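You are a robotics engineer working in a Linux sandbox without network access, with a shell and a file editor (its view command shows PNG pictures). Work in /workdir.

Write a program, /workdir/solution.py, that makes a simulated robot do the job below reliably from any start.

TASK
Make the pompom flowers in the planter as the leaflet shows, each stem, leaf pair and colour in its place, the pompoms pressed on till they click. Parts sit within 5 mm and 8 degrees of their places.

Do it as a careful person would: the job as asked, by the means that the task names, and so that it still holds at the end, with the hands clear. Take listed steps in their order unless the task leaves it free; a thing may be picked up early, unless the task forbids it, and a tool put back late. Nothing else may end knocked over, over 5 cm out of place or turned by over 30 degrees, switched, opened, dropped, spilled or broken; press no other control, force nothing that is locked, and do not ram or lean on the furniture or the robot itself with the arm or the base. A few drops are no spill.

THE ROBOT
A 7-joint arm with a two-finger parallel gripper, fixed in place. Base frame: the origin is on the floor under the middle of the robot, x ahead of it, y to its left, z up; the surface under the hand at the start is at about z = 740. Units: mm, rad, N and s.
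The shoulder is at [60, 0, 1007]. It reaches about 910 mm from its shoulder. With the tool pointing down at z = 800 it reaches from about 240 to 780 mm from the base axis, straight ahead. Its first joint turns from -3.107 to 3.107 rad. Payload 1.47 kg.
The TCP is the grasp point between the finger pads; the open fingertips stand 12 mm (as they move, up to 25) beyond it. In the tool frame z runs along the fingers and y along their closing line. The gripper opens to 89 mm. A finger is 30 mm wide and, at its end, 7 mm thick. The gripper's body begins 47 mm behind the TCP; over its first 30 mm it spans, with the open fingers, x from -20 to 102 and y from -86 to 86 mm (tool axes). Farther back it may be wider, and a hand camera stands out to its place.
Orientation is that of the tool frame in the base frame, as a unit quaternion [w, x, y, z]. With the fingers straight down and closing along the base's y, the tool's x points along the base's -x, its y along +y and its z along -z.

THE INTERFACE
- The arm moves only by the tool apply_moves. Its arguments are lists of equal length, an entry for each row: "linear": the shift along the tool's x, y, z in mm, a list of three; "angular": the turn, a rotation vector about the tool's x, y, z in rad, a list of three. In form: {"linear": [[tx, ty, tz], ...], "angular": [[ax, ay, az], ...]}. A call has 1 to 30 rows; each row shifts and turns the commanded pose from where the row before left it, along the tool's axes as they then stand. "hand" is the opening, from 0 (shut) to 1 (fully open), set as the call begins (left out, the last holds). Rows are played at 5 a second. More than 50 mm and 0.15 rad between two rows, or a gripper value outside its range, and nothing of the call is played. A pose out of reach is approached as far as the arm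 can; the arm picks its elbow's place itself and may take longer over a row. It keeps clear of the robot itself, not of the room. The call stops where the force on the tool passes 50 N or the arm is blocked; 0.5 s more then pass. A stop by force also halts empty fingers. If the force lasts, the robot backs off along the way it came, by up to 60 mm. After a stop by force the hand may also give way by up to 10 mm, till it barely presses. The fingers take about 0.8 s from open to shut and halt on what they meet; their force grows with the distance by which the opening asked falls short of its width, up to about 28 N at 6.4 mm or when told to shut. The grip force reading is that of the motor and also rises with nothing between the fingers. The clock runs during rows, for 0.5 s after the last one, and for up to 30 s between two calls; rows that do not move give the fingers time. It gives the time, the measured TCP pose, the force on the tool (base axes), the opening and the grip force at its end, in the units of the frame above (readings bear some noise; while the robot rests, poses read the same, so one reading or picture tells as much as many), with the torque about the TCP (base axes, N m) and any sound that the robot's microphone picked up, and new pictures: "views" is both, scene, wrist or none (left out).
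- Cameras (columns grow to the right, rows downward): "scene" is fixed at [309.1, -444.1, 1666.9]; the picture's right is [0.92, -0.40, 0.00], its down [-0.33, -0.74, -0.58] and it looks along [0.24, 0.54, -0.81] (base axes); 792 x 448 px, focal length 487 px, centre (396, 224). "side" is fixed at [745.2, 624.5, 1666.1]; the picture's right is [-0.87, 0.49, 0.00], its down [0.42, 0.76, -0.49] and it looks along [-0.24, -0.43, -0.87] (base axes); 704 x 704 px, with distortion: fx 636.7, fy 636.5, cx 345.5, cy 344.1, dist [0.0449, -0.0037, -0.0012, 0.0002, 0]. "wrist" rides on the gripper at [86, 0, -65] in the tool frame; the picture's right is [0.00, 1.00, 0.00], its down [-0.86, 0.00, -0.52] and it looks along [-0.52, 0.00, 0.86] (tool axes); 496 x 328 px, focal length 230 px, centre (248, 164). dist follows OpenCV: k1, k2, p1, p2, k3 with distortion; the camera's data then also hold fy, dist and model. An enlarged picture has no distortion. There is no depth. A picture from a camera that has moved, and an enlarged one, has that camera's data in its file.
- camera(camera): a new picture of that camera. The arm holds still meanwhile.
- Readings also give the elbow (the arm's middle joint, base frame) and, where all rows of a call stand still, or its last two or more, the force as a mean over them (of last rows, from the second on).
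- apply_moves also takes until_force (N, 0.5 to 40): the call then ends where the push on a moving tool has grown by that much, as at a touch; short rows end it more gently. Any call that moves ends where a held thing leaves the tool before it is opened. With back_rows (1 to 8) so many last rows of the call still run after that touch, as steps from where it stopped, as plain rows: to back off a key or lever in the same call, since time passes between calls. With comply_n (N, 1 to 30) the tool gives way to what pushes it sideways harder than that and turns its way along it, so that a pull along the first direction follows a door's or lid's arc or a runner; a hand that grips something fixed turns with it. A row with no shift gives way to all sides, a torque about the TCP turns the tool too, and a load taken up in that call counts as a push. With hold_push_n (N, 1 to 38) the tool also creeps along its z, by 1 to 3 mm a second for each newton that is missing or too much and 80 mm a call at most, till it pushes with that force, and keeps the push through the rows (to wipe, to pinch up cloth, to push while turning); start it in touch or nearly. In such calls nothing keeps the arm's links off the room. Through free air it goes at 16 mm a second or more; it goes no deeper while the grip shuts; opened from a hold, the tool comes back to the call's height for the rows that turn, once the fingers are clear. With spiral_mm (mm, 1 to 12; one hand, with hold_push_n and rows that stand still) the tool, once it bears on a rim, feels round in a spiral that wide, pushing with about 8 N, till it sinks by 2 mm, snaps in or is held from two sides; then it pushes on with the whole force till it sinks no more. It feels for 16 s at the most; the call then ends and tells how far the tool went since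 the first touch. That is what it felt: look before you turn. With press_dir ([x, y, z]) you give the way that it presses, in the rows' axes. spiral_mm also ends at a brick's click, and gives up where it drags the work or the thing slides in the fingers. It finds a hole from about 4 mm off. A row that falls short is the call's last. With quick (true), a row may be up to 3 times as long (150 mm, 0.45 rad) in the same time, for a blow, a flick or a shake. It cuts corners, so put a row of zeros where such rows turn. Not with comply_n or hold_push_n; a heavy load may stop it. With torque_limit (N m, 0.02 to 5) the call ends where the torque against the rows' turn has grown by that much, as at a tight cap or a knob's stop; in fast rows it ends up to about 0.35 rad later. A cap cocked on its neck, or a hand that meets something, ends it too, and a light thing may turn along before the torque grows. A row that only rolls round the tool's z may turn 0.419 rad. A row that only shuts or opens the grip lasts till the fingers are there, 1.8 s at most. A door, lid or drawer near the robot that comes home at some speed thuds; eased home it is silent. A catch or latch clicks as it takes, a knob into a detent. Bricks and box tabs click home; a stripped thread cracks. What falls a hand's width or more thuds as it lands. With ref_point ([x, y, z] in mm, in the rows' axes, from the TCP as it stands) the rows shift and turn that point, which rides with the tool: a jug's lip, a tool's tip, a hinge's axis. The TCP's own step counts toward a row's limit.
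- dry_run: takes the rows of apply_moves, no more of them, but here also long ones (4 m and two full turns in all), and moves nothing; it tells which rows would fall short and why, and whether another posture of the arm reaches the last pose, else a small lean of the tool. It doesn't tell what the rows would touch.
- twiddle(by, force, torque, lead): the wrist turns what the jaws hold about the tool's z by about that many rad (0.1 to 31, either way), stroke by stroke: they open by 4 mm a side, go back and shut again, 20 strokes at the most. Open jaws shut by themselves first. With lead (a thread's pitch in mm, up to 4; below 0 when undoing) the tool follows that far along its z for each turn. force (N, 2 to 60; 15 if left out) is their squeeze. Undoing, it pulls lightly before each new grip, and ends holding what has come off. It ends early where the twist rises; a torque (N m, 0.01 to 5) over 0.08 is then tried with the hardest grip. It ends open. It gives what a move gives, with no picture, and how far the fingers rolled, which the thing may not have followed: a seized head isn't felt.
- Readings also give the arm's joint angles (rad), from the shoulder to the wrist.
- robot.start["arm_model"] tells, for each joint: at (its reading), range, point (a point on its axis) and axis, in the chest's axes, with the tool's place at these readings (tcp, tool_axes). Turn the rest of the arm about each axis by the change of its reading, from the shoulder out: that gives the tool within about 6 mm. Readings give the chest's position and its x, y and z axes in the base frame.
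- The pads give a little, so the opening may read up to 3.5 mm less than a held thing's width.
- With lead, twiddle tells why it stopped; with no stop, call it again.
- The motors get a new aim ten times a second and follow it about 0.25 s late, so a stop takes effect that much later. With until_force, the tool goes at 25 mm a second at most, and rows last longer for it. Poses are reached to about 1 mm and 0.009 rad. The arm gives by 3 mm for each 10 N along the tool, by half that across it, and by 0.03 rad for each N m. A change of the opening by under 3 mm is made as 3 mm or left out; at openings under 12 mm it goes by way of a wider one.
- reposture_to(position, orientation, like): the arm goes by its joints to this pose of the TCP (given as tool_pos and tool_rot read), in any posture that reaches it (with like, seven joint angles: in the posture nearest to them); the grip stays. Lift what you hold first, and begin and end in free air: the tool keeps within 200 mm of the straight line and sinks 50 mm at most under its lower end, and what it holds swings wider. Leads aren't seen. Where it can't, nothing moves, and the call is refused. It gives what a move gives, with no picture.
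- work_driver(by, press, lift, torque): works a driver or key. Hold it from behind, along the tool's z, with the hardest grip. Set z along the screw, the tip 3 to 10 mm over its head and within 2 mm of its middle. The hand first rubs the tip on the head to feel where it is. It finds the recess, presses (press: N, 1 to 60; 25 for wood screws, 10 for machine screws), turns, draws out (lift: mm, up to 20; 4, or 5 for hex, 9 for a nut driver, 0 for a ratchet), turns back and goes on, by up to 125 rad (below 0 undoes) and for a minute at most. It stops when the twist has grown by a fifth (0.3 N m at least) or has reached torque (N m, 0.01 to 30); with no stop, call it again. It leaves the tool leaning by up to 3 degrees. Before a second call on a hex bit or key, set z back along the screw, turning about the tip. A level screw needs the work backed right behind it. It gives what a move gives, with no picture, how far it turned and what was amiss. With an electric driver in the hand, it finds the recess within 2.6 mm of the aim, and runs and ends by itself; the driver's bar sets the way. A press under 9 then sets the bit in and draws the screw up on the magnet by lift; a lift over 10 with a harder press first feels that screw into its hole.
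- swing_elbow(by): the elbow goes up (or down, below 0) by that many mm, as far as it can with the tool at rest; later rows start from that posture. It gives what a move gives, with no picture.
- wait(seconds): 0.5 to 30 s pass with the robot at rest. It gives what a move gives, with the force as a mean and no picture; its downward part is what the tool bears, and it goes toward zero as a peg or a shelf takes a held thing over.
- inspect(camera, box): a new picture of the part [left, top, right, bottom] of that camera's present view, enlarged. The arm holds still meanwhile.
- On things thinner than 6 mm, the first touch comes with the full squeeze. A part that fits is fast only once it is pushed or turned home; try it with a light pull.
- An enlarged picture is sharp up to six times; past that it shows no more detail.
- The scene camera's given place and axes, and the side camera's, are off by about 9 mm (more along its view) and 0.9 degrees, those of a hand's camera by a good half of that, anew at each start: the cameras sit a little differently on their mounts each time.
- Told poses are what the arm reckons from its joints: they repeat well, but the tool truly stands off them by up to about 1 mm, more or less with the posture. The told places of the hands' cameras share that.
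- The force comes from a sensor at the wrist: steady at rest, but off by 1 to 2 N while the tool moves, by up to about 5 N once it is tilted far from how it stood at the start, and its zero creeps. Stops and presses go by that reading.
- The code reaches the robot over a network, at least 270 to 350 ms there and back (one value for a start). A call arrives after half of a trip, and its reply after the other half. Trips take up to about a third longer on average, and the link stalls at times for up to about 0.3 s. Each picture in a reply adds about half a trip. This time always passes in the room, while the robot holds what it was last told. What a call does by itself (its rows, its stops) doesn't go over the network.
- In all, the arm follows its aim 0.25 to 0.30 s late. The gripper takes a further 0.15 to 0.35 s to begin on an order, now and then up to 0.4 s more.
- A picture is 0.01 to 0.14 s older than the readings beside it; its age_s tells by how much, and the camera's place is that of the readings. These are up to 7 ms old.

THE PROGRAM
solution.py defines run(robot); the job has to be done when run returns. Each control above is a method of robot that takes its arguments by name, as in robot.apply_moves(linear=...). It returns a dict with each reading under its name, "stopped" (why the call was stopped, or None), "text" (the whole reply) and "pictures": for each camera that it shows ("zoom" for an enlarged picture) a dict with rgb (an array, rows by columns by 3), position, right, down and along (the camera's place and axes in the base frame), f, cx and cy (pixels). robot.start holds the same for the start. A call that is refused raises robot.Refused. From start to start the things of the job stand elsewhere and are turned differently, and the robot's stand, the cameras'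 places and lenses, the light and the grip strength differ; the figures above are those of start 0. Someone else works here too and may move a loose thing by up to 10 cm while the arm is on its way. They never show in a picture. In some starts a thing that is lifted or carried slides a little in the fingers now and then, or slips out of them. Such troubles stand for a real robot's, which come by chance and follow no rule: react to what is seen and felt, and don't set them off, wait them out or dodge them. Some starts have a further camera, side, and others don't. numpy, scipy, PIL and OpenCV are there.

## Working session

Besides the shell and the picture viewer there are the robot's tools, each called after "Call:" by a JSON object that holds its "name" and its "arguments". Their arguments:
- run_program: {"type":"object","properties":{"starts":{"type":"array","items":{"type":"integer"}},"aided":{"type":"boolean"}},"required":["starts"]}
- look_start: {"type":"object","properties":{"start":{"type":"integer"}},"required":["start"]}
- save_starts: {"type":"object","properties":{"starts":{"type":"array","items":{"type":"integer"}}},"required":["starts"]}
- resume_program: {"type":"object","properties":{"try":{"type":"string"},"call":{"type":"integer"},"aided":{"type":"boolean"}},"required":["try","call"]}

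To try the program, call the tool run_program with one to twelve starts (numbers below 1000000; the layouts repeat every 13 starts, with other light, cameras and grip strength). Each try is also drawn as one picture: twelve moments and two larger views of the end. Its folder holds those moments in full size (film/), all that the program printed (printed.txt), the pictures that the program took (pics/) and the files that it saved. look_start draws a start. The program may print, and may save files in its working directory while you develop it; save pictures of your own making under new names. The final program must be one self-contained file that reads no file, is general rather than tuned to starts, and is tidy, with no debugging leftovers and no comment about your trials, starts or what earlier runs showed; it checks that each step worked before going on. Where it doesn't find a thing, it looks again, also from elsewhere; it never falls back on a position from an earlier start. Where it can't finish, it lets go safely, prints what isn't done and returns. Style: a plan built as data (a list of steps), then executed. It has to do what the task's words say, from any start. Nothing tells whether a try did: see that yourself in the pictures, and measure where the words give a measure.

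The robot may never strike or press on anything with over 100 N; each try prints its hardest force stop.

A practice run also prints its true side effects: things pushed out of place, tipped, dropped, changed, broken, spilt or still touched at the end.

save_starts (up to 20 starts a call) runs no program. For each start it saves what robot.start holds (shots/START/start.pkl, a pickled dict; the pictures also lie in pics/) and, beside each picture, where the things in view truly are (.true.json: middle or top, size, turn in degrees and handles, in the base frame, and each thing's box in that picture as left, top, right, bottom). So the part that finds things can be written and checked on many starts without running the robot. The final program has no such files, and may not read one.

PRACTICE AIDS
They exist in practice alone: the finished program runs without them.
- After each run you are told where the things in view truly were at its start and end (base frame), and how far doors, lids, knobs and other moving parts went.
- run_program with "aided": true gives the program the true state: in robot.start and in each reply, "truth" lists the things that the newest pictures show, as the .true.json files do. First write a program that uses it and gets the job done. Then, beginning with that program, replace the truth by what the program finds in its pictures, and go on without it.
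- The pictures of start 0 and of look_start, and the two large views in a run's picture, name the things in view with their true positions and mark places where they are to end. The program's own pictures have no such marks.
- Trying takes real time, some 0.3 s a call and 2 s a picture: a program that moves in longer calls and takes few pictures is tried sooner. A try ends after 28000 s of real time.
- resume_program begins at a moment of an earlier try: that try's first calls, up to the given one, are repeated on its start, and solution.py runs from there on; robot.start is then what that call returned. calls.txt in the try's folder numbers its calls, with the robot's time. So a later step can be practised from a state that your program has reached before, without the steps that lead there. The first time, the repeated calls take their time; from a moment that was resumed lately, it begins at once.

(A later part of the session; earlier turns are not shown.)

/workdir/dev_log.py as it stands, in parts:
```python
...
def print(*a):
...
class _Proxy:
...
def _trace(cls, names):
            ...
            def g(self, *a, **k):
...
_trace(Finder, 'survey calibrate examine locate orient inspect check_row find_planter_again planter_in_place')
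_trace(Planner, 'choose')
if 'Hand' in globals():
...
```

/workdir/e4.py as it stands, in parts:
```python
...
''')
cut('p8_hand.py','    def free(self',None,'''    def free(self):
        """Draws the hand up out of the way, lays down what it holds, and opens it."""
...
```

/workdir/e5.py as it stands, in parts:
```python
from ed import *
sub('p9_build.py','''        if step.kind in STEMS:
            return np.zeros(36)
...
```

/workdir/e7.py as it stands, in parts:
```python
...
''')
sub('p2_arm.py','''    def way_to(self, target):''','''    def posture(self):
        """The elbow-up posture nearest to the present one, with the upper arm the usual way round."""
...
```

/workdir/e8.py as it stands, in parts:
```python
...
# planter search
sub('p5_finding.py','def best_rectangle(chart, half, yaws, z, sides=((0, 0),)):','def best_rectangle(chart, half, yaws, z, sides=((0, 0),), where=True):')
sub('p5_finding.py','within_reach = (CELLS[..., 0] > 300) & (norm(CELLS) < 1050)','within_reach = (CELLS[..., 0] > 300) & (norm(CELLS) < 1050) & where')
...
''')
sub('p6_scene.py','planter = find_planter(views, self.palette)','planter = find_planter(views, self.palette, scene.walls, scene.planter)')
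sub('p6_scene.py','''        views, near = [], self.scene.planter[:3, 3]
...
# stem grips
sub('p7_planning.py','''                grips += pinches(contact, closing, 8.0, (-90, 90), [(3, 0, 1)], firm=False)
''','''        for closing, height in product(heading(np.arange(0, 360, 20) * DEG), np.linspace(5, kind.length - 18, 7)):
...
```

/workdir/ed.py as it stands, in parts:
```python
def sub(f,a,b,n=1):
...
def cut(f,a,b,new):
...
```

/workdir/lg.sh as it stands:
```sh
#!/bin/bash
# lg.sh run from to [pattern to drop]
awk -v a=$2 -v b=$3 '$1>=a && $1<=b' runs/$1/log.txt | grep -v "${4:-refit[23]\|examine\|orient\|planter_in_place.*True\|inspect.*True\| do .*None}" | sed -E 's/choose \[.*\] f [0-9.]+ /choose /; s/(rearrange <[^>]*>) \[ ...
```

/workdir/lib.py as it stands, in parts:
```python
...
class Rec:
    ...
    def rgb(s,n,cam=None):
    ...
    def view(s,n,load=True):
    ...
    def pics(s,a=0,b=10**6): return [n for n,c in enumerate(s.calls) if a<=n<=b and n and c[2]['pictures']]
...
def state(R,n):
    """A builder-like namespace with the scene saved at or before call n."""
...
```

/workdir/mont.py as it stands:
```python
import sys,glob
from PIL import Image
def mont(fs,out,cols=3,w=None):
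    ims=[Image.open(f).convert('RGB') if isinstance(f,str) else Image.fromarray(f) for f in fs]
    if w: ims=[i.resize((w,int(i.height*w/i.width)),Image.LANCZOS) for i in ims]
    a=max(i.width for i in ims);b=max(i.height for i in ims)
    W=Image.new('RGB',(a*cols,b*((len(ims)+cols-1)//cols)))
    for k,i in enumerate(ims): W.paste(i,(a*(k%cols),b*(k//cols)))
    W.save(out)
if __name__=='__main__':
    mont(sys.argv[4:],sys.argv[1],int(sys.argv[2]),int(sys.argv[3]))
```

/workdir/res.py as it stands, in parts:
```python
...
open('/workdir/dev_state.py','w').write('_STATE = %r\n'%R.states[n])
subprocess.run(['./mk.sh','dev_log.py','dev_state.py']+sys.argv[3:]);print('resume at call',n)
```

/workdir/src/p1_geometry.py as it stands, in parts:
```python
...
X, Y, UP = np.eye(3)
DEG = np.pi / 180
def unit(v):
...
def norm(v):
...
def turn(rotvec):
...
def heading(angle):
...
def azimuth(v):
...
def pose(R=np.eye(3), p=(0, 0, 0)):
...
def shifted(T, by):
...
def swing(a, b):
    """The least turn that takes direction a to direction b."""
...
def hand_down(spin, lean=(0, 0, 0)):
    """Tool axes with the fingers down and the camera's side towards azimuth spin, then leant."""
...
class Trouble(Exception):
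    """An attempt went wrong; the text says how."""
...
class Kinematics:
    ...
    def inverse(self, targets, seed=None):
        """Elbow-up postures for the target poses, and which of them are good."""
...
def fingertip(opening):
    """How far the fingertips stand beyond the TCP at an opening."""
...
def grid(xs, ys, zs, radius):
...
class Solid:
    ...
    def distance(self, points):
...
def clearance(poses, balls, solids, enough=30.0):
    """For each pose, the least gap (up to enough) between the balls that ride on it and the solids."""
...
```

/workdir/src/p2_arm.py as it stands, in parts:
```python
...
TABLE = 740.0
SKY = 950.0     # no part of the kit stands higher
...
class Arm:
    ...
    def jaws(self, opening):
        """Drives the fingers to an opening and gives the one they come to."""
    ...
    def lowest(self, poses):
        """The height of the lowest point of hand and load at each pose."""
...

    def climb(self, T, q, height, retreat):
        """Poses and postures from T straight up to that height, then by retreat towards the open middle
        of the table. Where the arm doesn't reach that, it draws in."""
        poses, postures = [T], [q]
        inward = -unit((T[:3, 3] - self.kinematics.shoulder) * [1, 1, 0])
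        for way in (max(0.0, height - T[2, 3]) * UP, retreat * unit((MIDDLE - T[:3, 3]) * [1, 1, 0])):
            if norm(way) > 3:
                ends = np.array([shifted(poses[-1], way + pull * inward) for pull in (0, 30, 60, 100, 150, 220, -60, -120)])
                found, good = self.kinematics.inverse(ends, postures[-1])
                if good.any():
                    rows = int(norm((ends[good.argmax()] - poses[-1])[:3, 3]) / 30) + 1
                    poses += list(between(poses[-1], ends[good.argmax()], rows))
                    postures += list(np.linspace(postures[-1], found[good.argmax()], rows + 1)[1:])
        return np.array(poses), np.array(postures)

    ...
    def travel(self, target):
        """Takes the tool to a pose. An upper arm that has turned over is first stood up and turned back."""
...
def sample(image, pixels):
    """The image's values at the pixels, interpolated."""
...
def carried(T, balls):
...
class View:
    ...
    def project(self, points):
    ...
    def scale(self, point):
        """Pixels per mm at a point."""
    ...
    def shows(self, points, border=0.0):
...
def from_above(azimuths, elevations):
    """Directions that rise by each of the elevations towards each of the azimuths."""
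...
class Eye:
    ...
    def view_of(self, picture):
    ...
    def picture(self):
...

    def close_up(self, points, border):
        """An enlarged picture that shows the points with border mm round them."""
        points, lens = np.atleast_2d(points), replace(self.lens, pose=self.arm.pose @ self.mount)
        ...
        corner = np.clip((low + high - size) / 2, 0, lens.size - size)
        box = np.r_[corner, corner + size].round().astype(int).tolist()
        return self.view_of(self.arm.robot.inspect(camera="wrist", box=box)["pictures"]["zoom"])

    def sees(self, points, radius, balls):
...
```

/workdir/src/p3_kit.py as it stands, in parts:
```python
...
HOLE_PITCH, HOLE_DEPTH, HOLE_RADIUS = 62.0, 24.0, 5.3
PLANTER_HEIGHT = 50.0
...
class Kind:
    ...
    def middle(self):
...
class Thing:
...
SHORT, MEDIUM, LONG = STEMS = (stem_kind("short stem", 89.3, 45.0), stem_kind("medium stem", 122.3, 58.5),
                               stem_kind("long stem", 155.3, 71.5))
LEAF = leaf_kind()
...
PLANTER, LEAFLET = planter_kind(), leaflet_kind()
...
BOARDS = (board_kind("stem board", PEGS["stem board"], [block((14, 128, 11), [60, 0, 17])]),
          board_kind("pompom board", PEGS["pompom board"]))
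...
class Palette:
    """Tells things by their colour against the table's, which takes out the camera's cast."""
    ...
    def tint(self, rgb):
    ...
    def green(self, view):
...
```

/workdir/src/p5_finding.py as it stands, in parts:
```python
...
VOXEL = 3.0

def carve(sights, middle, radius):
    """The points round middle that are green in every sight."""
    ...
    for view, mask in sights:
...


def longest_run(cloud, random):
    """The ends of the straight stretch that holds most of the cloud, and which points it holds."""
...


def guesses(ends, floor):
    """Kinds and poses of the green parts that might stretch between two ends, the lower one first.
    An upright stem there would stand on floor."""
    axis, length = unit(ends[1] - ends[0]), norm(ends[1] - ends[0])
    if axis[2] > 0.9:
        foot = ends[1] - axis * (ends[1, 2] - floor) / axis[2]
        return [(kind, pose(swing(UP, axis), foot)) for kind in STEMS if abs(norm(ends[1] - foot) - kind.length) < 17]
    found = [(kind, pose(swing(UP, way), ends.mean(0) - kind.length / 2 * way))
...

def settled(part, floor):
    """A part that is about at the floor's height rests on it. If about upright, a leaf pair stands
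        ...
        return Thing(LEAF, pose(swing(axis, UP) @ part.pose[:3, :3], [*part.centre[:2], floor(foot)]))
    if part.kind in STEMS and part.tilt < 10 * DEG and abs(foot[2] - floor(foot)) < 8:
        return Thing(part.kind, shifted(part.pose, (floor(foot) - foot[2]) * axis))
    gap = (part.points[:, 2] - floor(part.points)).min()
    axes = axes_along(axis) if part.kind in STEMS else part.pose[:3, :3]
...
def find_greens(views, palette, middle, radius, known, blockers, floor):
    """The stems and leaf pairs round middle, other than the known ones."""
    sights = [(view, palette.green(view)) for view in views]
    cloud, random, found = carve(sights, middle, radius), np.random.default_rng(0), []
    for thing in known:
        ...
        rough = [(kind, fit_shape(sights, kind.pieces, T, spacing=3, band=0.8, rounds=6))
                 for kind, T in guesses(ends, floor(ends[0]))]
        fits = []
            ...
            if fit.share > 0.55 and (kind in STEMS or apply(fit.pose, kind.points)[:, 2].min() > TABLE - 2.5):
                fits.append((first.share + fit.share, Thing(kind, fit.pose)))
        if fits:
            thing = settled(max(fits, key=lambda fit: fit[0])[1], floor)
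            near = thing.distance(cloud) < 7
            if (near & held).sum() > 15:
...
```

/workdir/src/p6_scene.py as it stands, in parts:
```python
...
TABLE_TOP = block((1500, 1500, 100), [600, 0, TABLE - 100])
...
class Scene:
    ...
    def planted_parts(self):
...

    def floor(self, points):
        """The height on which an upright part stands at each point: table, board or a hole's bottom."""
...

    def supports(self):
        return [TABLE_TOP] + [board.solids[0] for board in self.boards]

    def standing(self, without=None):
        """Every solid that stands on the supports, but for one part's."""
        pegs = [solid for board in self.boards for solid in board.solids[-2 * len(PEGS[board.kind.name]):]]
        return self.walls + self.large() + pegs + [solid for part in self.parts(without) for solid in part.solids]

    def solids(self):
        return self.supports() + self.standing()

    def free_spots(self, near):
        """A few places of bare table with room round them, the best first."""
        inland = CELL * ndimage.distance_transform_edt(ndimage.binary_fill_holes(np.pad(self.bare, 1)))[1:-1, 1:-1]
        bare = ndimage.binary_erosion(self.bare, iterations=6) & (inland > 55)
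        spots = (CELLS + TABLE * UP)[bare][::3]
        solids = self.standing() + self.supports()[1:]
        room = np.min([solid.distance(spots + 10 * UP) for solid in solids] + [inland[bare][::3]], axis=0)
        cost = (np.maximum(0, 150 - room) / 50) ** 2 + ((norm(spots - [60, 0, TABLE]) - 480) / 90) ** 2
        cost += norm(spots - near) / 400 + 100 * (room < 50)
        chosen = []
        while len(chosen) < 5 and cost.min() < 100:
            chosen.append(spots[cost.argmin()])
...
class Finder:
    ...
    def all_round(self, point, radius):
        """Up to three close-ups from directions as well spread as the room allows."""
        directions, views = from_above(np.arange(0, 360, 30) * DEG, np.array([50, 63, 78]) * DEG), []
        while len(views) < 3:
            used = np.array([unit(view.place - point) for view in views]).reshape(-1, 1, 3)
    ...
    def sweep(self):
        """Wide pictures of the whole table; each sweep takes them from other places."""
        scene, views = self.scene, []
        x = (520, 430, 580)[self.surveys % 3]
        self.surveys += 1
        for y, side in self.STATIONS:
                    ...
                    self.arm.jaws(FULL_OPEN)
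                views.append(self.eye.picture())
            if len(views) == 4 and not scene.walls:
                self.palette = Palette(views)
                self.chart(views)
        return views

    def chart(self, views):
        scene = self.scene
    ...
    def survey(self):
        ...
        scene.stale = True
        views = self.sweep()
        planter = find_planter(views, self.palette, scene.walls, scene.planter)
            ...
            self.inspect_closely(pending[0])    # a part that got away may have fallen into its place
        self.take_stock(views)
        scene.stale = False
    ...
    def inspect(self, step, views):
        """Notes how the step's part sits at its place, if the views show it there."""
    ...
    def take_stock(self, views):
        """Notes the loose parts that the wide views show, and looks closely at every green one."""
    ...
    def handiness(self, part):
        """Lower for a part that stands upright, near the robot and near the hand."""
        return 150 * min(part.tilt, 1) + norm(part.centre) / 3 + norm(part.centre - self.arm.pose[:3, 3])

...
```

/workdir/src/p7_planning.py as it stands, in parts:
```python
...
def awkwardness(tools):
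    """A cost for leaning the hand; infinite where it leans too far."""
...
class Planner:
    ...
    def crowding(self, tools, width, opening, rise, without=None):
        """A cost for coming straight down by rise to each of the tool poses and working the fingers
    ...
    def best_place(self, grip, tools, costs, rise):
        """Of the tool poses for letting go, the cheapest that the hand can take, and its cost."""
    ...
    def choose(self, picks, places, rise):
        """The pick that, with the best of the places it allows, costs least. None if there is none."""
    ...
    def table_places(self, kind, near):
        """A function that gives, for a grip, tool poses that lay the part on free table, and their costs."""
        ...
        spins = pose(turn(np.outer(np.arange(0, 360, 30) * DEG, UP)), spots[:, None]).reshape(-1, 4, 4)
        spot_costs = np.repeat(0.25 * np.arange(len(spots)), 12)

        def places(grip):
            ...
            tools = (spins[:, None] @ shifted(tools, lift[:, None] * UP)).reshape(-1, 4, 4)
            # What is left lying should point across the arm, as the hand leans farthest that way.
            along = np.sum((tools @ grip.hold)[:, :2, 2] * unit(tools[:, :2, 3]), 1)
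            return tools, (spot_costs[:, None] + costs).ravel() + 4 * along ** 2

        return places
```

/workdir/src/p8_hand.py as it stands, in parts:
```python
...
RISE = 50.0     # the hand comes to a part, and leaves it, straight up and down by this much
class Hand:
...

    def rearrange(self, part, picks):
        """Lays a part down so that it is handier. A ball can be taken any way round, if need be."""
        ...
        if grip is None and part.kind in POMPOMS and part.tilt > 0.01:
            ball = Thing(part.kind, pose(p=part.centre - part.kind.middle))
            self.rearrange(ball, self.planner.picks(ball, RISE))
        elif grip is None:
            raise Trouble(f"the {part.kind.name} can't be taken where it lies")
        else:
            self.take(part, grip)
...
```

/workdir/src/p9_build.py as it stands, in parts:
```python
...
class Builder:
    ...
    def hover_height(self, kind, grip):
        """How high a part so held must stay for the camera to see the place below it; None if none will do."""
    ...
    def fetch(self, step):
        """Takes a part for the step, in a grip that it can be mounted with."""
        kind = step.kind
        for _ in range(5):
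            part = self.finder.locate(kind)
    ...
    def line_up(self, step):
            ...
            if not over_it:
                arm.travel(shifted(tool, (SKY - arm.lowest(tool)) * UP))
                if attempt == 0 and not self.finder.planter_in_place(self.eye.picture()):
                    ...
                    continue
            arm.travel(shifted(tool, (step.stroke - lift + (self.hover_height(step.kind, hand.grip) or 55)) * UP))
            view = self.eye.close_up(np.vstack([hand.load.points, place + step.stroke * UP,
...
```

```bash
cd /workdir && for a in "118 309 420" "124 180 330" "126 330 480" "123 290 400"; do set -- $a; echo == $1; W=170 ./lg.sh 024_start$1 $2 $3 "refit\|inspect\|planter_in\|choose" | grep "examine\|survey\|locate" | sed -E 's/ tilt [0-9.]+( yaw -?[0-9]+)? err\[[^]]*\] tilt [0-9]+( dyaw -?[0-9.]+)?//g'; done; ls runs/024_start123/film | head -20
```

```text
== 118
 343 849 examine [616.4 154.7 810. ] 125 -> [[<leaf pair [648.8 159.5 748.5]> <medium stem [622.8 230.8 807.1] tilt 0
 349 864 examine [611.8 319.9 810. ] 125 -> [[<leaf pair [584.3 378.3 756.4]> <leaf pair [505.6 299.8 756.4] tilt 0.0 y
 355 875 examine [511.8 232.7 810. ] 125 -> [[<leaf pair [506.1 299.7 756.4]> <long stem [510.7 231.7 823.6] tilt 0.
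 361 890 examine [744.2 229.9 810. ] 125 -> [[<long stem [734.3 229.9 823.6]> <leaf pair [649.5 301.9 754.5] tilt 90.4 yaw 166 err[ 0.5
 361 890 survey -> None (from 319, cpu 10.1)
 385 950 examine [630.1 161.8 810. ] 125 -> [[<leaf pair [648.7 159.4 748.7]> <medium stem [622.5 231.3 807.1] til
 391 962 examine [507.9 233.1 810. ] 125 -> [[<leaf pair [505.9 299.6 756.4]> <long stem [510.2 231.6 823.6] tilt 0.1 
 397 975 examine [603.2 326.3 810. ] 125 -> [[<leaf pair [584.4 378.4 756.4]> <leaf pair [649.4 301.7 754.7] tilt 90.1 
 403 988 examine [738.3 230.4 810. ] 125 -> [[<long stem [734.3 230. 823.6]> <leaf pair [649.9 302.2 755.5] tilt 95.8 yaw -13 err[0.9 0.
 403 988 survey -> None (from 361, cpu 11.3)
== 124
 218 482 examine [642.3 107.5 810. ] 125 -> [[] [V214 V216 V218]] (from 212, cpu 1.2)
 224 496 examine [648. 266.6 810. ] 125 -> [[<leaf pair [671.5 270.6 750.4]>] [V220 V222 V224]] (from 218, cpu 2.2)
 230 510 examine [725.9 338.6 810. ] 125 -> [[<leaf pair [672. 270.6 750.4]> <long stem [718.7 337.6 823.6] tilt 0.4 
 236 522 examine [506.4 310.7 810. ] 125 -> [[<leaf pair [540.5 359.9 756.4]> <long stem [498.4 297.2 823.6] tilt 0.3
 242 535 examine [597.8 437.5 810. ] 125 -> [[<leaf pair [609.7 442.9 756.4]>] [V238 V240 V242]] (from 236, cpu 2.5)
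 248 550 examine [496. 455. 810.] 125 -> [[<leaf pair [497.3 451.7 756.4]> <leaf pair [540.5 360. 756.4] tilt 0.0 yaw
 248 550 survey -> None (from 186, cpu 16.0)
 279 632 examine [646.1 103.2 810. ] 125 -> [[] [V275 V277 V279]] (from 273, cpu 1.1)
 285 645 examine [647. 258.6 810. ] 125 -> [[<leaf pair [671.9 270.7 750.4]> <leaf pair [540.7 359.8 757.2] tilt 7.2
 291 658 examine [496. 301.1 810. ] 125 -> [[<leaf pair [540.4 359.4 756.4]> <long stem [498.6 296.9 823.6] tilt 0.2 
 297 674 examine [500. 431.9 810. ] 125 -> [[<leaf pair [497.3 451.8 756.4]> <leaf pair [540.8 360. 756.4] tilt 0.0 y
 303 687 examine [594.3 426.8 810. ] 125 -> [[<leaf pair [609.9 442.9 756.4]> <leaf pair [540.9 360.1 756.4] tilt 0.0 y
 309 702 examine [721.5 341.9 810. ] 125 -> [[<leaf pair [609.7 443.3 756.4]> <long stem [718.7 338.3 823.6] tilt 0.3 
 315 717 examine [662. 58.9 810. ] 125 -> [[] [V311 V313 V315]] (from 309, cpu 1.0)
 315 717 survey -> None (from 248, cpu 16.4)
== 126
 332 706 examine [551.1 107.7 810. ] 125 -> [[<leaf pair [583.2 96.5 748.6]> <short stem [526.8 84.9 745.5] tilt 89
 338 720 examine [559.7 47.8 810. ] 125 -> [[<short stem [526.8 84.8 745. ]> <leaf pair [583.2 96.2 748.5] tilt 90.3 yaw -55 err[-1
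 344 732 examine [494.7 205.7 810. ] 125 -> [[<long stem [495.8 205.6 823.6]>] [V340 V342 V344]] (from 338)
 350 744 examine [529.5 345.6 810. ] 125 -> [[<leaf pair [530.2 371.9 756.4]>] [V346 V348 V350]] (from 344, cpu 1.8)
 356 756 examine [627.5 375.8 810. ] 125 -> [[<leaf pair [638.2 388.9 753.3]>] [V352 V354 V356]] (from 350, cpu 2.1)
 362 769 examine [722.7 217.9 810. ] 125 -> [[<long stem [719. 218.6 823.6]>] [V358 V360 V362]] (from 356, cpu 1.4)
 368 782 examine [706.5 337.4 810. ] 125 -> [[<leaf pair [729.5 348.2 756.4]>] [V364 V366 V368]] (from 362, cpu 1.7)
 368 782 survey -> None (from 295, cpu 15.1)
 374 798 examine [425. -60.4 744.9] 91.28 -> [[<medium stem [425.2 -60.3 745.3]>] [V370 V372 V374]] (from 368)
 374 798 locate medium stem -> <medium stem [425.2 -60.3 745.3]> (from 295, cpu 15.6)
 431 928 examine [577.4 104.6 810. ] 125 -> [[<medium stem [536.3 71.5 744.9]> <leaf pair [583.4 96.3 748.6] tilt 90.1 yaw 125 err[-1
 437 942 examine [495.7 205.3 810. ] 125 -> [[<long stem [496.1 205.7 823.6]>] [V433 V435 V437]] (from 431, cpu 1.1)
 443 958 examine [527.5 351.1 810. ] 125 -> [[<leaf pair [529.8 372. 756.4]>] [V439 V441 V443]] (from 437, cpu 2.2)
 449 971 examine [624.1 375.6 810. ] 125 -> [[<leaf pair [730.1 347.8 756.4]> <leaf pair [638.5 388.7 753.2] tilt 30.
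 455 986 examine [725.3 219.8 810. ] 125 -> [[<long stem [719.5 218.3 823.6]>] [V451 V453 V455]] (from 449)
 455 986 survey -> None (from 399, cpu 11.6)
 461 999 examine [536.3 71.5 744.9] 91.28 -> [[<leaf pair [583.5 96.4 748.5]> <short stem [527.3 84.8 745.4] tilt 8
== 123
 336 770 examine [620.9 172.1 810. ] 125 -> [[<long stem [612.1 176.4 831.8]>] [V332 V334 V336]] (from 330, cpu 1.2)
 342 783 examine [513. 302.2 810. ] 125 -> [[<leaf pair [492.1 408.4 756.4]> <leaf pair [519.4 323. 756.4] tilt 0.0 ya
 348 798 examine [585.9 424.8 810. ] 125 -> [[<leaf pair [491.8 408.2 756.4]> <leaf pair [579.5 441.1 756.4] tilt 0.0 ya
 354 812 examine [726. 343.8 810. ] 125 -> [[<leaf pair [734.7 377.9 756.4]> <long stem [732.5 305.6 823.6] tilt 0.1 e
 354 812 survey -> None (from 304, cpu 11.4)
 386 887 examine [630.8 158.8 810. ] 125 -> [[<long stem [612.2 176.3 834. ]>] [V382 V384 V386]] (from 380)
 392 899 examine [506.6 302.3 810. ] 125 -> [[<leaf pair [519.5 322.8 756.4]> <long stem [509.3 288. 823.6] tilt 0.2 e
 398 913 examine [741.4 303.7 810. ] 125 -> [[<leaf pair [734.8 378.2 756.4]> <long stem [732.9 305.6 823.6] tilt 0.1 
00_0s.png
01_80s.png
02_198s.png
03_412s.png
04_812s.png
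05_1117s.png
06_1701s.png
07_2323s.png
08_3019s.png
09_3521s.png
10_4116s.png
11_4747s.png
```

```bash
cd /workdir && python - <<'EOF'
exec(open('lib.py').read())
ims=[]
for run,ns in (('124',(214,216,218)),('126',(457,459,461)),('123',(332,334,336))):
    R=Rec('024_start'+run); ims+=[R.rgb(n) for n in ns]
R=Rec('024_start118'); W=[n for n in R.pics(319,338) if R.calls[n][0]=='camera'];print(W,[R.view(n).shows(np.array([[359,385,745.]])) for n in W]);ims+=[R.rgb(n) for n in W[2:5]]
mont(ims,'v/a.png',3,480)
EOF
```

```text
[321, 323, 325, 327] [array([ True]), array([ True]), array([False]), array([False])]
```

View /workdir/v/a.png

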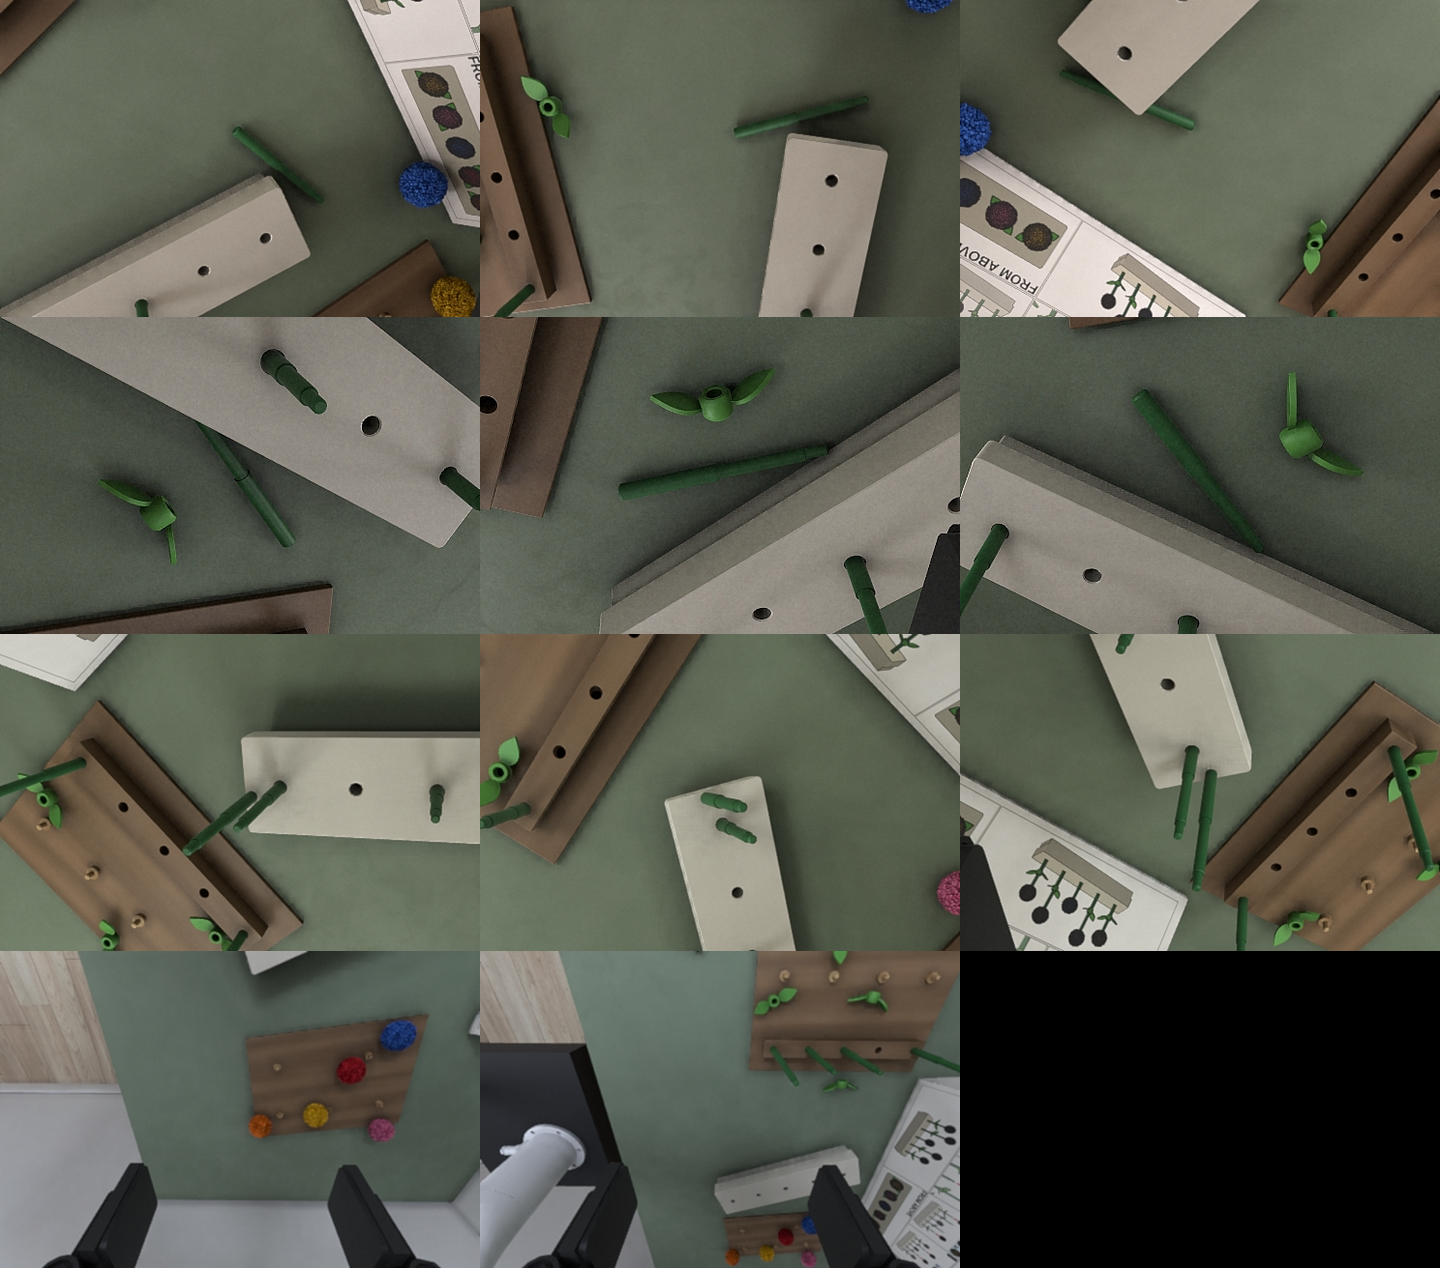

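```bash
cd /workdir && W=200 ./lg.sh 024_start120 365 453 | grep -v "check_row\|inspect" | tail -8; W=200 ./lg.sh 024_start122 130 141; python - <<'EOF'
exec(open('lib.py').read())
ims=[]
for run,n in (('120',453),('122',140)):
    R=Rec('024_start'+run); ims+=[R.rgb(k) for k in R.pics(n-7,n)[-3:]]
R=Rec('024_start118'); b=state(R,319);pal=b.finder.palette
for n in (321,323):
    v=R.view(n);im=v.rgb.copy();u=v.project(np.array([359,385,745.]));print(u,pal.tint(v.smooth)[int(u[1])-3:int(u[1])+4,int(u[0])-3:int(u[0])+4].max(-1).min(),v.scale(np.array([359,385,745.])));im[pal.green(v)>0]=(255,0,0);cv2.circle(im,(int(u[0]),int(u[1])),30,(255,255,0));ims.append(im)
b=state(R,400);print([(w.pose[:3,3],w.pose[:3,0]) for w in b.scene.walls]); ims.append(np.dstack([b.scene.bare*255]*3).astype(np.uint8))
mont(ims,'v/a.png',3,480)
EOF
```

```text
 442 1022 lower [506.5 85.4 921.3] [-0. -0. 1.] 63.80 -> [64.21 False] (from 437)
 446 1029 refit1 share 0.98 len 88 q 0.96 moved [ 0.5 -0.1 -0.3] turned [ 0.2 0.5 -1. ] <leaf pair [506.5 85.8 847.7] tilt 0.5 yaw -48 err[-0.5 -0.2 -0.3] tilt 0 dyaw -0.3>
 446 1029 == advance leaf pair@1 
 453 1045 locate leaf pair -> <leaf pair [652. 384.6 756.4] tilt 0.0 yaw -154 err[-2. -0.4 0.4] tilt 0 dyaw 0.3> (from 446)
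 453 1045 choose -> None (from 453)
 453 1045 choose -> None (from 453)
 453 1045 rearrange <leaf pair [652. 384.6 756.4] tilt 0.0 yaw -154 err[-2. -0.4 0.4] tilt 0 dyaw 0.3> RAISED Trouble("the leaf pair can't be taken where it lies")
 453 1045 PRINT leaf pair at hole 4: the leaf pair can't be taken where it lies
 134 290 survey -> None (from 84, cpu 11.6)
 134 290 == advance short stem@0 
 140 302 locate short stem -> <short stem [577.1 74.4 745.2] tilt 89.5 err[-0.9 -0.6 0.2] tilt 90> (from 134)
 140 302 choose -> None (from 140)
 140 302 choose -> None (from 140)
 140 302 rearrange <short stem [577.1 74.4 745.2] tilt 89.5 err[-0.9 -0.6 0.2] tilt 90> RAISED Trouble("the short stem can't be taken where it lies")
 140 302 PRINT short stem at hole 3: the short stem can't be taken where it lies
[282.89 183.95] -0.15959501 0.4930600169467959
[269.95 313.06] -0.11008787 0.31776899427747435
[(array([1195. ,  -32.5,  740. ]), array([1., 0., 0.])), (array([592.5, 815. , 740. ]), array([0., 1., 0.])), (array([ 592.5, -880. ,  740. ]), array([-0., -1.,  0.]))]
```

View /workdir/v/a.png

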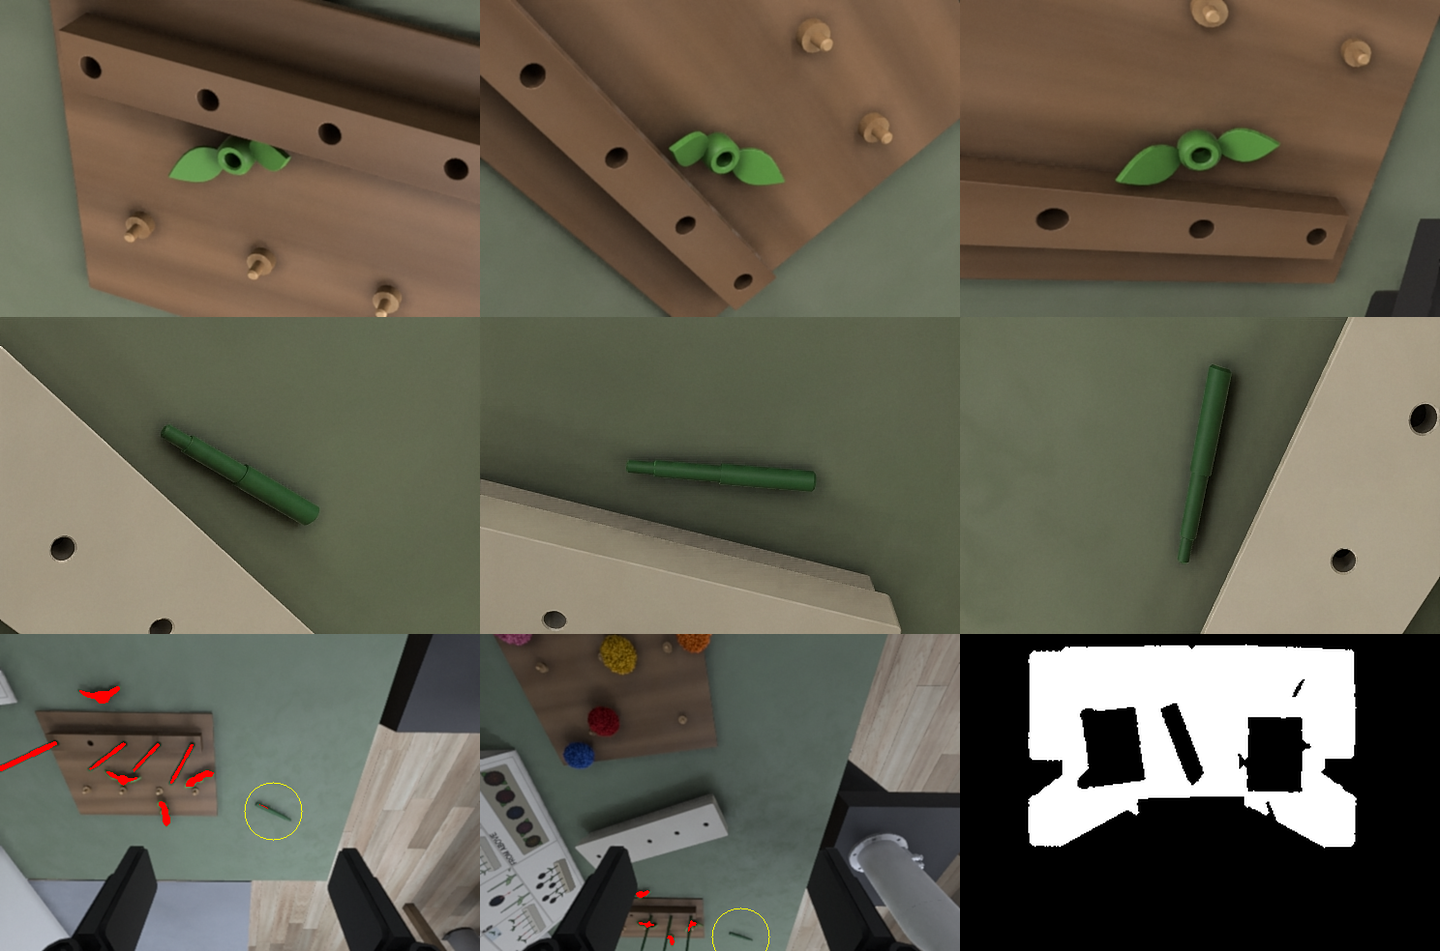

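```bash
cd /workdir && cat > e9.py <<'EOF'
from ed import *
# --- reach-limited hover
sub('p2_arm.py','''    def climb(self''','''    def above(self, T, height):
        """The pose that far over T, or as far as the arm reaches."""
        poses = pose(T[:3, :3], T[:3, 3] + np.outer(np.linspace(height, 0, 25), UP))
        return poses[self.kinematics.inverse(poses)[1].argmax()]

    def climb(self''')
sub('p9_build.py','arm.travel(shifted(tool, (SKY - arm.lowest(tool)) * UP))','arm.travel(arm.above(tool, SKY - arm.lowest(tool)))')
sub('p9_build.py','arm.travel(shifted(tool, (step.stroke - lift + (self.hover_height(step.kind, hand.grip) or 55)) * UP))','arm.travel(arm.above(tool, step.stroke - lift + (self.hover_height(step.kind, hand.grip) or 55)))')
sub('p9_build.py','''        kind = step.kind
        for _ in range(5):''','''        kind = step.kind
        for _ in range(9):''')
# --- floors
cut('p6_scene.py','    def floor(self, points):','    def standing(','''    def supports(self):
        return [TABLE_TOP] + [board.solids[0] for board in self.boards]

    def blocks(self):
        """The planter and the rail that holds the stems."""
        rails = [board.solids[1] for board in self.boards if board.kind is BOARDS[0]]
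        return rails + ([] if self.planter is None else Thing(PLANTER, self.planter).solids)

    def large(self):
        """The solids that may hide a part."""
        return self.blocks() + [solid for thing in self.leaflet for solid in thing.solids]

    def floor(self, points):
        """The height of the surface under each point."""
        heights = []
        for solid in self.supports()[1:] + self.blocks():
            top = solid.corners[:, 2].max()
            over = (solid.distance(points * [1, 1, 0] + top * UP) < 1) & (points[..., 2] > top - 8)
            heights.append(np.where(over, top, TABLE))
        return np.max(heights, axis=0)

''')
cut('p5_finding.py','def carve(','def longest_run(','''def carve(sights, middle, radius, blockers):
    """The points round middle that are green in two sights, and green or hidden in the others."""
    span = np.arange(-radius, radius, VOXEL)
    points = grid(middle[0] + span, middle[1] + span, np.arange(TABLE + 1.5, SKY - 30, VOXEL), 0)[:, :3]
    green = np.array([sample(mask, view.project(points)) > 0.3 for view, mask in sights])
    points, green = points[green.sum(0) > 1], green[:, green.sum(0) > 1]
    hidden = np.array([view.hidden(points, blockers) for view, _ in sights])
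    green &= ~hidden & np.array([view.shows(points) for view, _ in sights])
    return points[(green.sum(0) > 1) & (green | hidden).all(0)]


''')
sub('p5_finding.py','carve(sights, middle, radius), np','carve(sights, middle, radius, blockers), np')
sub('p5_finding.py','''def guesses(ends, floor):
    """Kinds and poses of the green parts that might stretch between two ends, the lower one first.
    An upright stem there would stand on floor."""''','''def footings(floor):
    """The heights on which a stem may stand where the surface is that high: on it, or in a hole of it."""
    return np.unique([floor, np.clip(floor - HOLE_DEPTH, min(floor, TABLE + 6), floor)])


def guesses(ends, floor):
    """Kinds and poses of the green parts that might stretch between two ends, the lower one first."""''')
sub('p5_finding.py','''        foot = ends[1] - axis * (ends[1, 2] - floor) / axis[2]
        return [(kind, pose(swing(UP, axis), foot)) for kind in STEMS if abs(norm(ends[1] - foot) - kind.length) < 17]''','''        feet = ends[1] - np.outer((ends[1, 2] - footings(floor(ends.mean(0)))) / axis[2], axis)
        return [(kind, pose(swing(UP, axis), foot)) for kind, foot in product(STEMS, feet)
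                if abs(norm(ends[1] - foot) - kind.length) < 17]''')
sub('p5_finding.py','guesses(ends, floor(ends[0]))','guesses(ends, floor)')
sub('p5_finding.py','''    if part.kind in STEMS and part.tilt < 10 * DEG and abs(foot[2] - floor(foot)) < 8:
        return Thing(part.kind, shifted(part.pose, (floor(foot) - foot[2]) * axis))
''','''    if part.kind in STEMS and part.tilt < 10 * DEG:
        return Thing(part.kind, shifted(part.pose, min(footings(floor(part.centre)) - foot[2], key=abs) * axis))
''')
sub('p5_finding.py','''                fits.append((first.share + fit.share, Thing(kind, fit.pose)))
        if fits:
            thing = settled(max(fits, key=lambda fit: fit[0])[1], floor)
''','''                thing = settled(Thing(kind, fit.pose), floor)
                fits.append((first.share + fit.share - abs(thing.pose[2, 3] - fit.pose[2, 3]) / 25, thing))
        if fits:
            thing = max(fits, key=lambda fit: fit[0])[1]
''')
# --- views that see the ground at the point
sub('p6_scene.py','''        """Up to three close-ups from directions as well spread as the room allows."""
        directions, views = from_above(np.arange(0, 360, 30) * DEG, np.array([50, 63, 78]) * DEG), []
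''','''        """Up to three close-ups from directions as well spread as the room allows, out of those
        that show the ground there."""
        directions, views = from_above(np.arange(0, 360, 30) * DEG, np.array([50, 63, 78]) * DEG), []
        rays = np.r_[point[:2], self.scene.floor(point) + 8] + np.multiply.outer(np.arange(0, 300, 10), directions)
        clear = np.all([solid.distance(rays) > 0 for solid in self.scene.large()], axis=(0, 1))
        directions = directions[clear] if clear.sum() > 8 else directions
''')
# --- closer sweeps
sub('p2_arm.py','''        box = np.r_[corner, corner + size].round().astype(int).tolist()
        return self.view_of(self.arm.robot.inspect(camera="wrist", box=box)["pictures"]["zoom"])
''','''        return self.enlarged(corner, size)
''')
sub('p2_arm.py','''    def close_up(self, points, border):''','''    def enlarged(self, corner, size):
        box = np.r_[corner, corner + size].round().astype(int).tolist()
        return self.view_of(self.arm.robot.inspect(camera="wrist", box=box)["pictures"]["zoom"])

    def quarters(self):
        """Four enlarged pictures that overlap and make up the whole one."""
        return [self.enlarged(self.lens.size * corner, self.lens.size * 0.55) for corner in product((0, 0.45), repeat=2)]

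    def close_up(self, points, border):''')
sub('p6_scene.py','''        """Wide pictures of the whole table; each sweep takes them from other places."""
        scene, views = self.scene, []
''','''        """Wide pictures of the whole table; each sweep takes them from other places.
        After the first, enlarged ones are added, which show a stem that lies far off."""
        scene, views, details = self.scene, [], []
''')
sub('p6_scene.py','''                views.append(self.eye.picture())
            if len(views) == 4 and not scene.walls:
                self.palette = Palette(views)
                self.chart(views)
        return views
''','''                views.append(self.eye.picture())
                details += self.eye.quarters() if scene.planter is not None else []
            if len(views) == 4 and not scene.walls:
                self.palette = Palette(views)
                self.chart(views)
        return views, details
''')
sub('p6_scene.py','views = self.sweep()','views, details = self.sweep()')
sub('p6_scene.py','self.take_stock(views)','self.take_stock(views + details)')
sub('p6_scene.py','''        """Lower for a part that stands upright, near the robot and near the hand."""
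        return 150 * min(part.tilt, 1) + norm(part.centre) / 3 + norm(part.centre - self.arm.pose[:3, 3])''','''        """Lower for a part that stands upright, near the robot and near the hand; lowest for one
        that is in the way on the planter."""
        astray = self.scene.floor(part.centre) > TABLE + PLANTER_HEIGHT - 5
        return 150 * min(part.tilt, 1) + norm(part.centre) / 3 + norm(part.centre - self.arm.pose[:3, 3]) - 1e3 * astray''')
# --- lookahead
sub('p7_planning.py','''        spot_costs = np.repeat(0.25 * np.arange(len(spots)), 12)
''','''        spot_nos = np.repeat(np.arange(len(spots)), 12 * len(leant))
        # What is left lying is next taken by a hand that leans over from beyond its top.
        next_grips = spins @ pose(hand_down(np.pi, 52 * DEG * Y), [0.3 * kind.length, 0, 25])
        next_costs = np.minimum(self.crowding(next_grips, 8, 25, RISE), 6).reshape(-1, 12)
''')
sub('p7_planning.py','''            # What is left lying should point across the arm, as the hand leans farthest that way.
            along = np.sum((tools @ grip.hold)[:, :2, 2] * unit(tools[:, :2, 3]), 1)
            return tools, (spot_costs[:, None] + costs).ravel() + 4 * along ** 2

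        return places
''','''            tops = (tools @ grip.hold)[:, :2, 2]
            later = norm(tops) * next_costs[spot_nos, np.round(azimuth(tops) / (30 * DEG)).astype(int)]
            along_the_arm = np.sum(tops * unit(tools[:, :2, 3]), 1)
            return tools, np.tile(costs, len(spins)) + 0.25 * spot_nos + later + 2 * along_the_arm ** 2

        return places

    def ways_out(self, part):
        """The shifts that would bring a hemmed-in part more room, the best first."""
        standing, found = self.scene.standing(without=part), []
        for way, length in product(heading(np.arange(0, 360, 30) * DEG), (30, 60)):
            poses = pose(part.pose[:3, :3], part.pose[:3, 3] + np.outer(np.r_[np.linspace(0, length, 7), 160], way))
            gaps = clearance(shifted(poses[:-1], 2 * UP), part.kind.balls, standing + self.scene.supports(), 2)
            room = clearance(poses[-2:], part.kind.balls, standing, 60)
            if gaps.min() > gaps[0] - 1.5:
                found.append((room[0] + 0.2 * room[1], length * way))
        return [shift for _, shift in sorted(found, key=lambda option: -option[0])]

    def drag(self, part):
        """A tool pose with the shut fingertips just behind a part, or else on it, and the shift
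        with which they draw it into the open."""
        leant = hand_down(0, np.outer(np.arange(-45, 61, 15) * -DEG, Y))
        axes = (turn(np.outer(np.arange(0, 360, 15) * DEG, UP))[:, None] @ leant).reshape(-1, 3, 3)
        corners = fingertip(0) * axes[:, :, 2] - 14 * np.sign(axes[:, 2:, 0].round(3)) * axes[:, :, 0]
        balls = carried(part.pose, part.kind.balls[2::5] if part.kind in STEMS else part.kind.balls[:1])
        tops = balls[:, :3] + balls[:, 3:] * UP
        for shift, behind in product(self.ways_out(part)[:8], (10, 0)):
            spots = tops - behind * (unit(shift) + 0.7 * UP)
            tools = pose(axes, spots[:, None] - corners).reshape(-1, 4, 4)
            costs = awkwardness(tools) + np.repeat(norm(tops - part.centre) / 40, len(axes))
            for moved in (0 * shift, shift):
                index = np.flatnonzero(np.isfinite(costs))
                costs[index] += self.crowding(shifted(tools[index], moved), 0, 0, RISE, part)
            if np.isfinite(costs).any():
                return tools[costs.argmin()], shift
        raise Trouble(f"the {part.kind.name} can't be taken where it lies")
''')
sub('p8_hand.py','''    def rearrange(self, part, picks):''','''    def drag(self, part):
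        """Draws a part that leaves no room for the fingers into the open, with their shut tips."""
        arm = self.arm
        tool, shift = self.planner.drag(part)
        arm.jaws(0)
        arm.travel(shifted(tool, 25 * UP))
        arm.shift(-28 * UP, 1.5, until_force=3)
        arm.shift(shift, 2.5, hold_push_n=3, press_dir=(-arm.pose[2, :3]).tolist(), until_force=10)
        arm.shift(RISE * UP, 5, until_force=6)
        part.pose, part.doubt = shifted(part.pose, 0.7 * shift), np.inf

    def rearrange(self, part, picks):''')
sub('p8_hand.py','''            self.rearrange(ball, self.planner.picks(ball, RISE))
        elif grip is None:
            raise Trouble(f"the {part.kind.name} can't be taken where it lies")
''','''            self.rearrange(ball, self.planner.picks(ball, RISE))
        elif grip is None:
            self.drag(part)
''')
sub('p8_hand.py','''            ball = Thing(part.kind, pose(p=part.centre - part.kind.middle))
            self.rearrange(ball, self.planner.picks(ball, RISE))''','''            part.pose = pose(p=part.centre - part.kind.middle)
            self.rearrange(part, self.planner.picks(part, RISE))''')
sub('dev_log.py',"_trace(Planner, 'choose')","_trace(Planner, 'choose drag')")
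EOF
python e9.py && ./mk.sh dev_log.py && cat > t54.py <<'EOF'
exec(open('lib.py').read())
for run,ns,c,r,st in (('124',(214,216,218),(642.3,107.5,810),125,186),('126',(457,459,461),(536.3,71.5,744.9),91,455),('126',(328,330,332),(551,107,810),125,368),('123',(332,334,336),(620.9,172.1,810),125,354),('118',(339,341,343),(616.4,154.7,810),125,361)):
    R=Rec('024_start'+run);b=state(R,st);t=time.time()
    f=find_greens([R.view(n) for n in ns],b.finder.palette,np.array(c),r+20,b.scene.planted_parts(),b.scene.large(),b.scene.floor)
    print(run,[(x.kind.name,x.centre,round(x.tilt/DEG)) for x in f],'%.1f s'%(time.time()-t))
for run,n,kind in (('120',460,LEAF),('122',150,SHORT)):
    R=Rec('024_start'+run);b=state(R,n);t=time.time()
    part=[p for p in b.scene.loose if p.kind is kind][0]
    tool,shift=b.planner.drag(part);print(part.centre,tool[:3,3],tool[:3,2],tool[:3,0],shift,'%.1f s'%(time.time()-t))
R=Rec('024_start125');b=state(R,274);part=[p for p in b.scene.loose if p.kind is MEDIUM][0]
picks=b.planner.picks(part,RISE);places=b.planner.table_places(MEDIUM,part.centre);g=b.planner.choose(picks,places,RISE);b.scene.loose.remove(part)
places=b.planner.table_places(MEDIUM,part.centre);c,tool=b.planner.best_place(g,*places(g),RISE);new=settled(Thing(MEDIUM,tool@g.hold),b.scene.floor);print(c,new.centre,new.pose[:3,2])
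print([(g.hold[:3,2],b.hover_height(MEDIUM,g)) for g in b.planner.picks(new,RISE) if g.firm])
EOF
python t54.py 2>&1 | tail -20 | cut -c1-400
```

```text
124 [('medium stem', array([666.99,  42.99, 744.87]), 90)] 0.4 s
126 [('leaf pair', array([583.51,  96.41, 748.5 ]), 90), ('medium stem', array([536.41,  71.41, 744.89]), 90)] 0.5 s
126 [('medium stem', array([495.87, 205.24, 829.15]), 0), ('leaf pair', array([583.24,  96.45, 748.57]), 90), ('medium stem', array([536.1 ,  71.38, 744.84]), 90)] 0.9 s
123 [('medium stem', array([612.08, 176.36, 851.15]), 0), ('leaf pair', array([519.13, 322.92, 757.38]), 9)] 1.0 s
118 [('leaf pair', array([648.78, 159.49, 748.52]), 90), ('medium stem', array([566.78, 231.62, 807.15]), 0), ('short stem', array([622.55, 231.15, 812.65]), 0), ('short stem', array([510.94, 231.44, 790.65]), 0)] 0.8 s
[651.57 384.21 756.44] [651.57 381.46 781.06] [ 0.    0.26 -0.97] [0.   0.97 0.26] [ 0. 30.  0.] 0.1 s
[577.24  74.57 744.97] [614.25  82.59 767.16] [ 0.  0. -1.] [ 0.26 -0.97  0.  ] [-51.96  30.     0.  ] 0.3 s
6.1604324210744075 [325.  395.  744.9] [-0.87  0.5   0.  ]
[(array([ 0.87,  0.  , -0.5 ]), None), (array([ 0.87,  0.  , -0.5 ]), None), (array([-0.87,  0.  , -0.5 ]), None), (array([-0.71,  0.  , -0.71]), np.float64(40.0)), (array([-0.5 , -0.  , -0.87]), np.float64(40.0)), (array([-0.87,  0.  , -0.5 ]), np.float64(40.0)), (array([-0.71,  0.  , -0.71]), np.float64(40.0)), (array([-0.5 , -0.  , -0.87]), np.float64(40.0))]
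```

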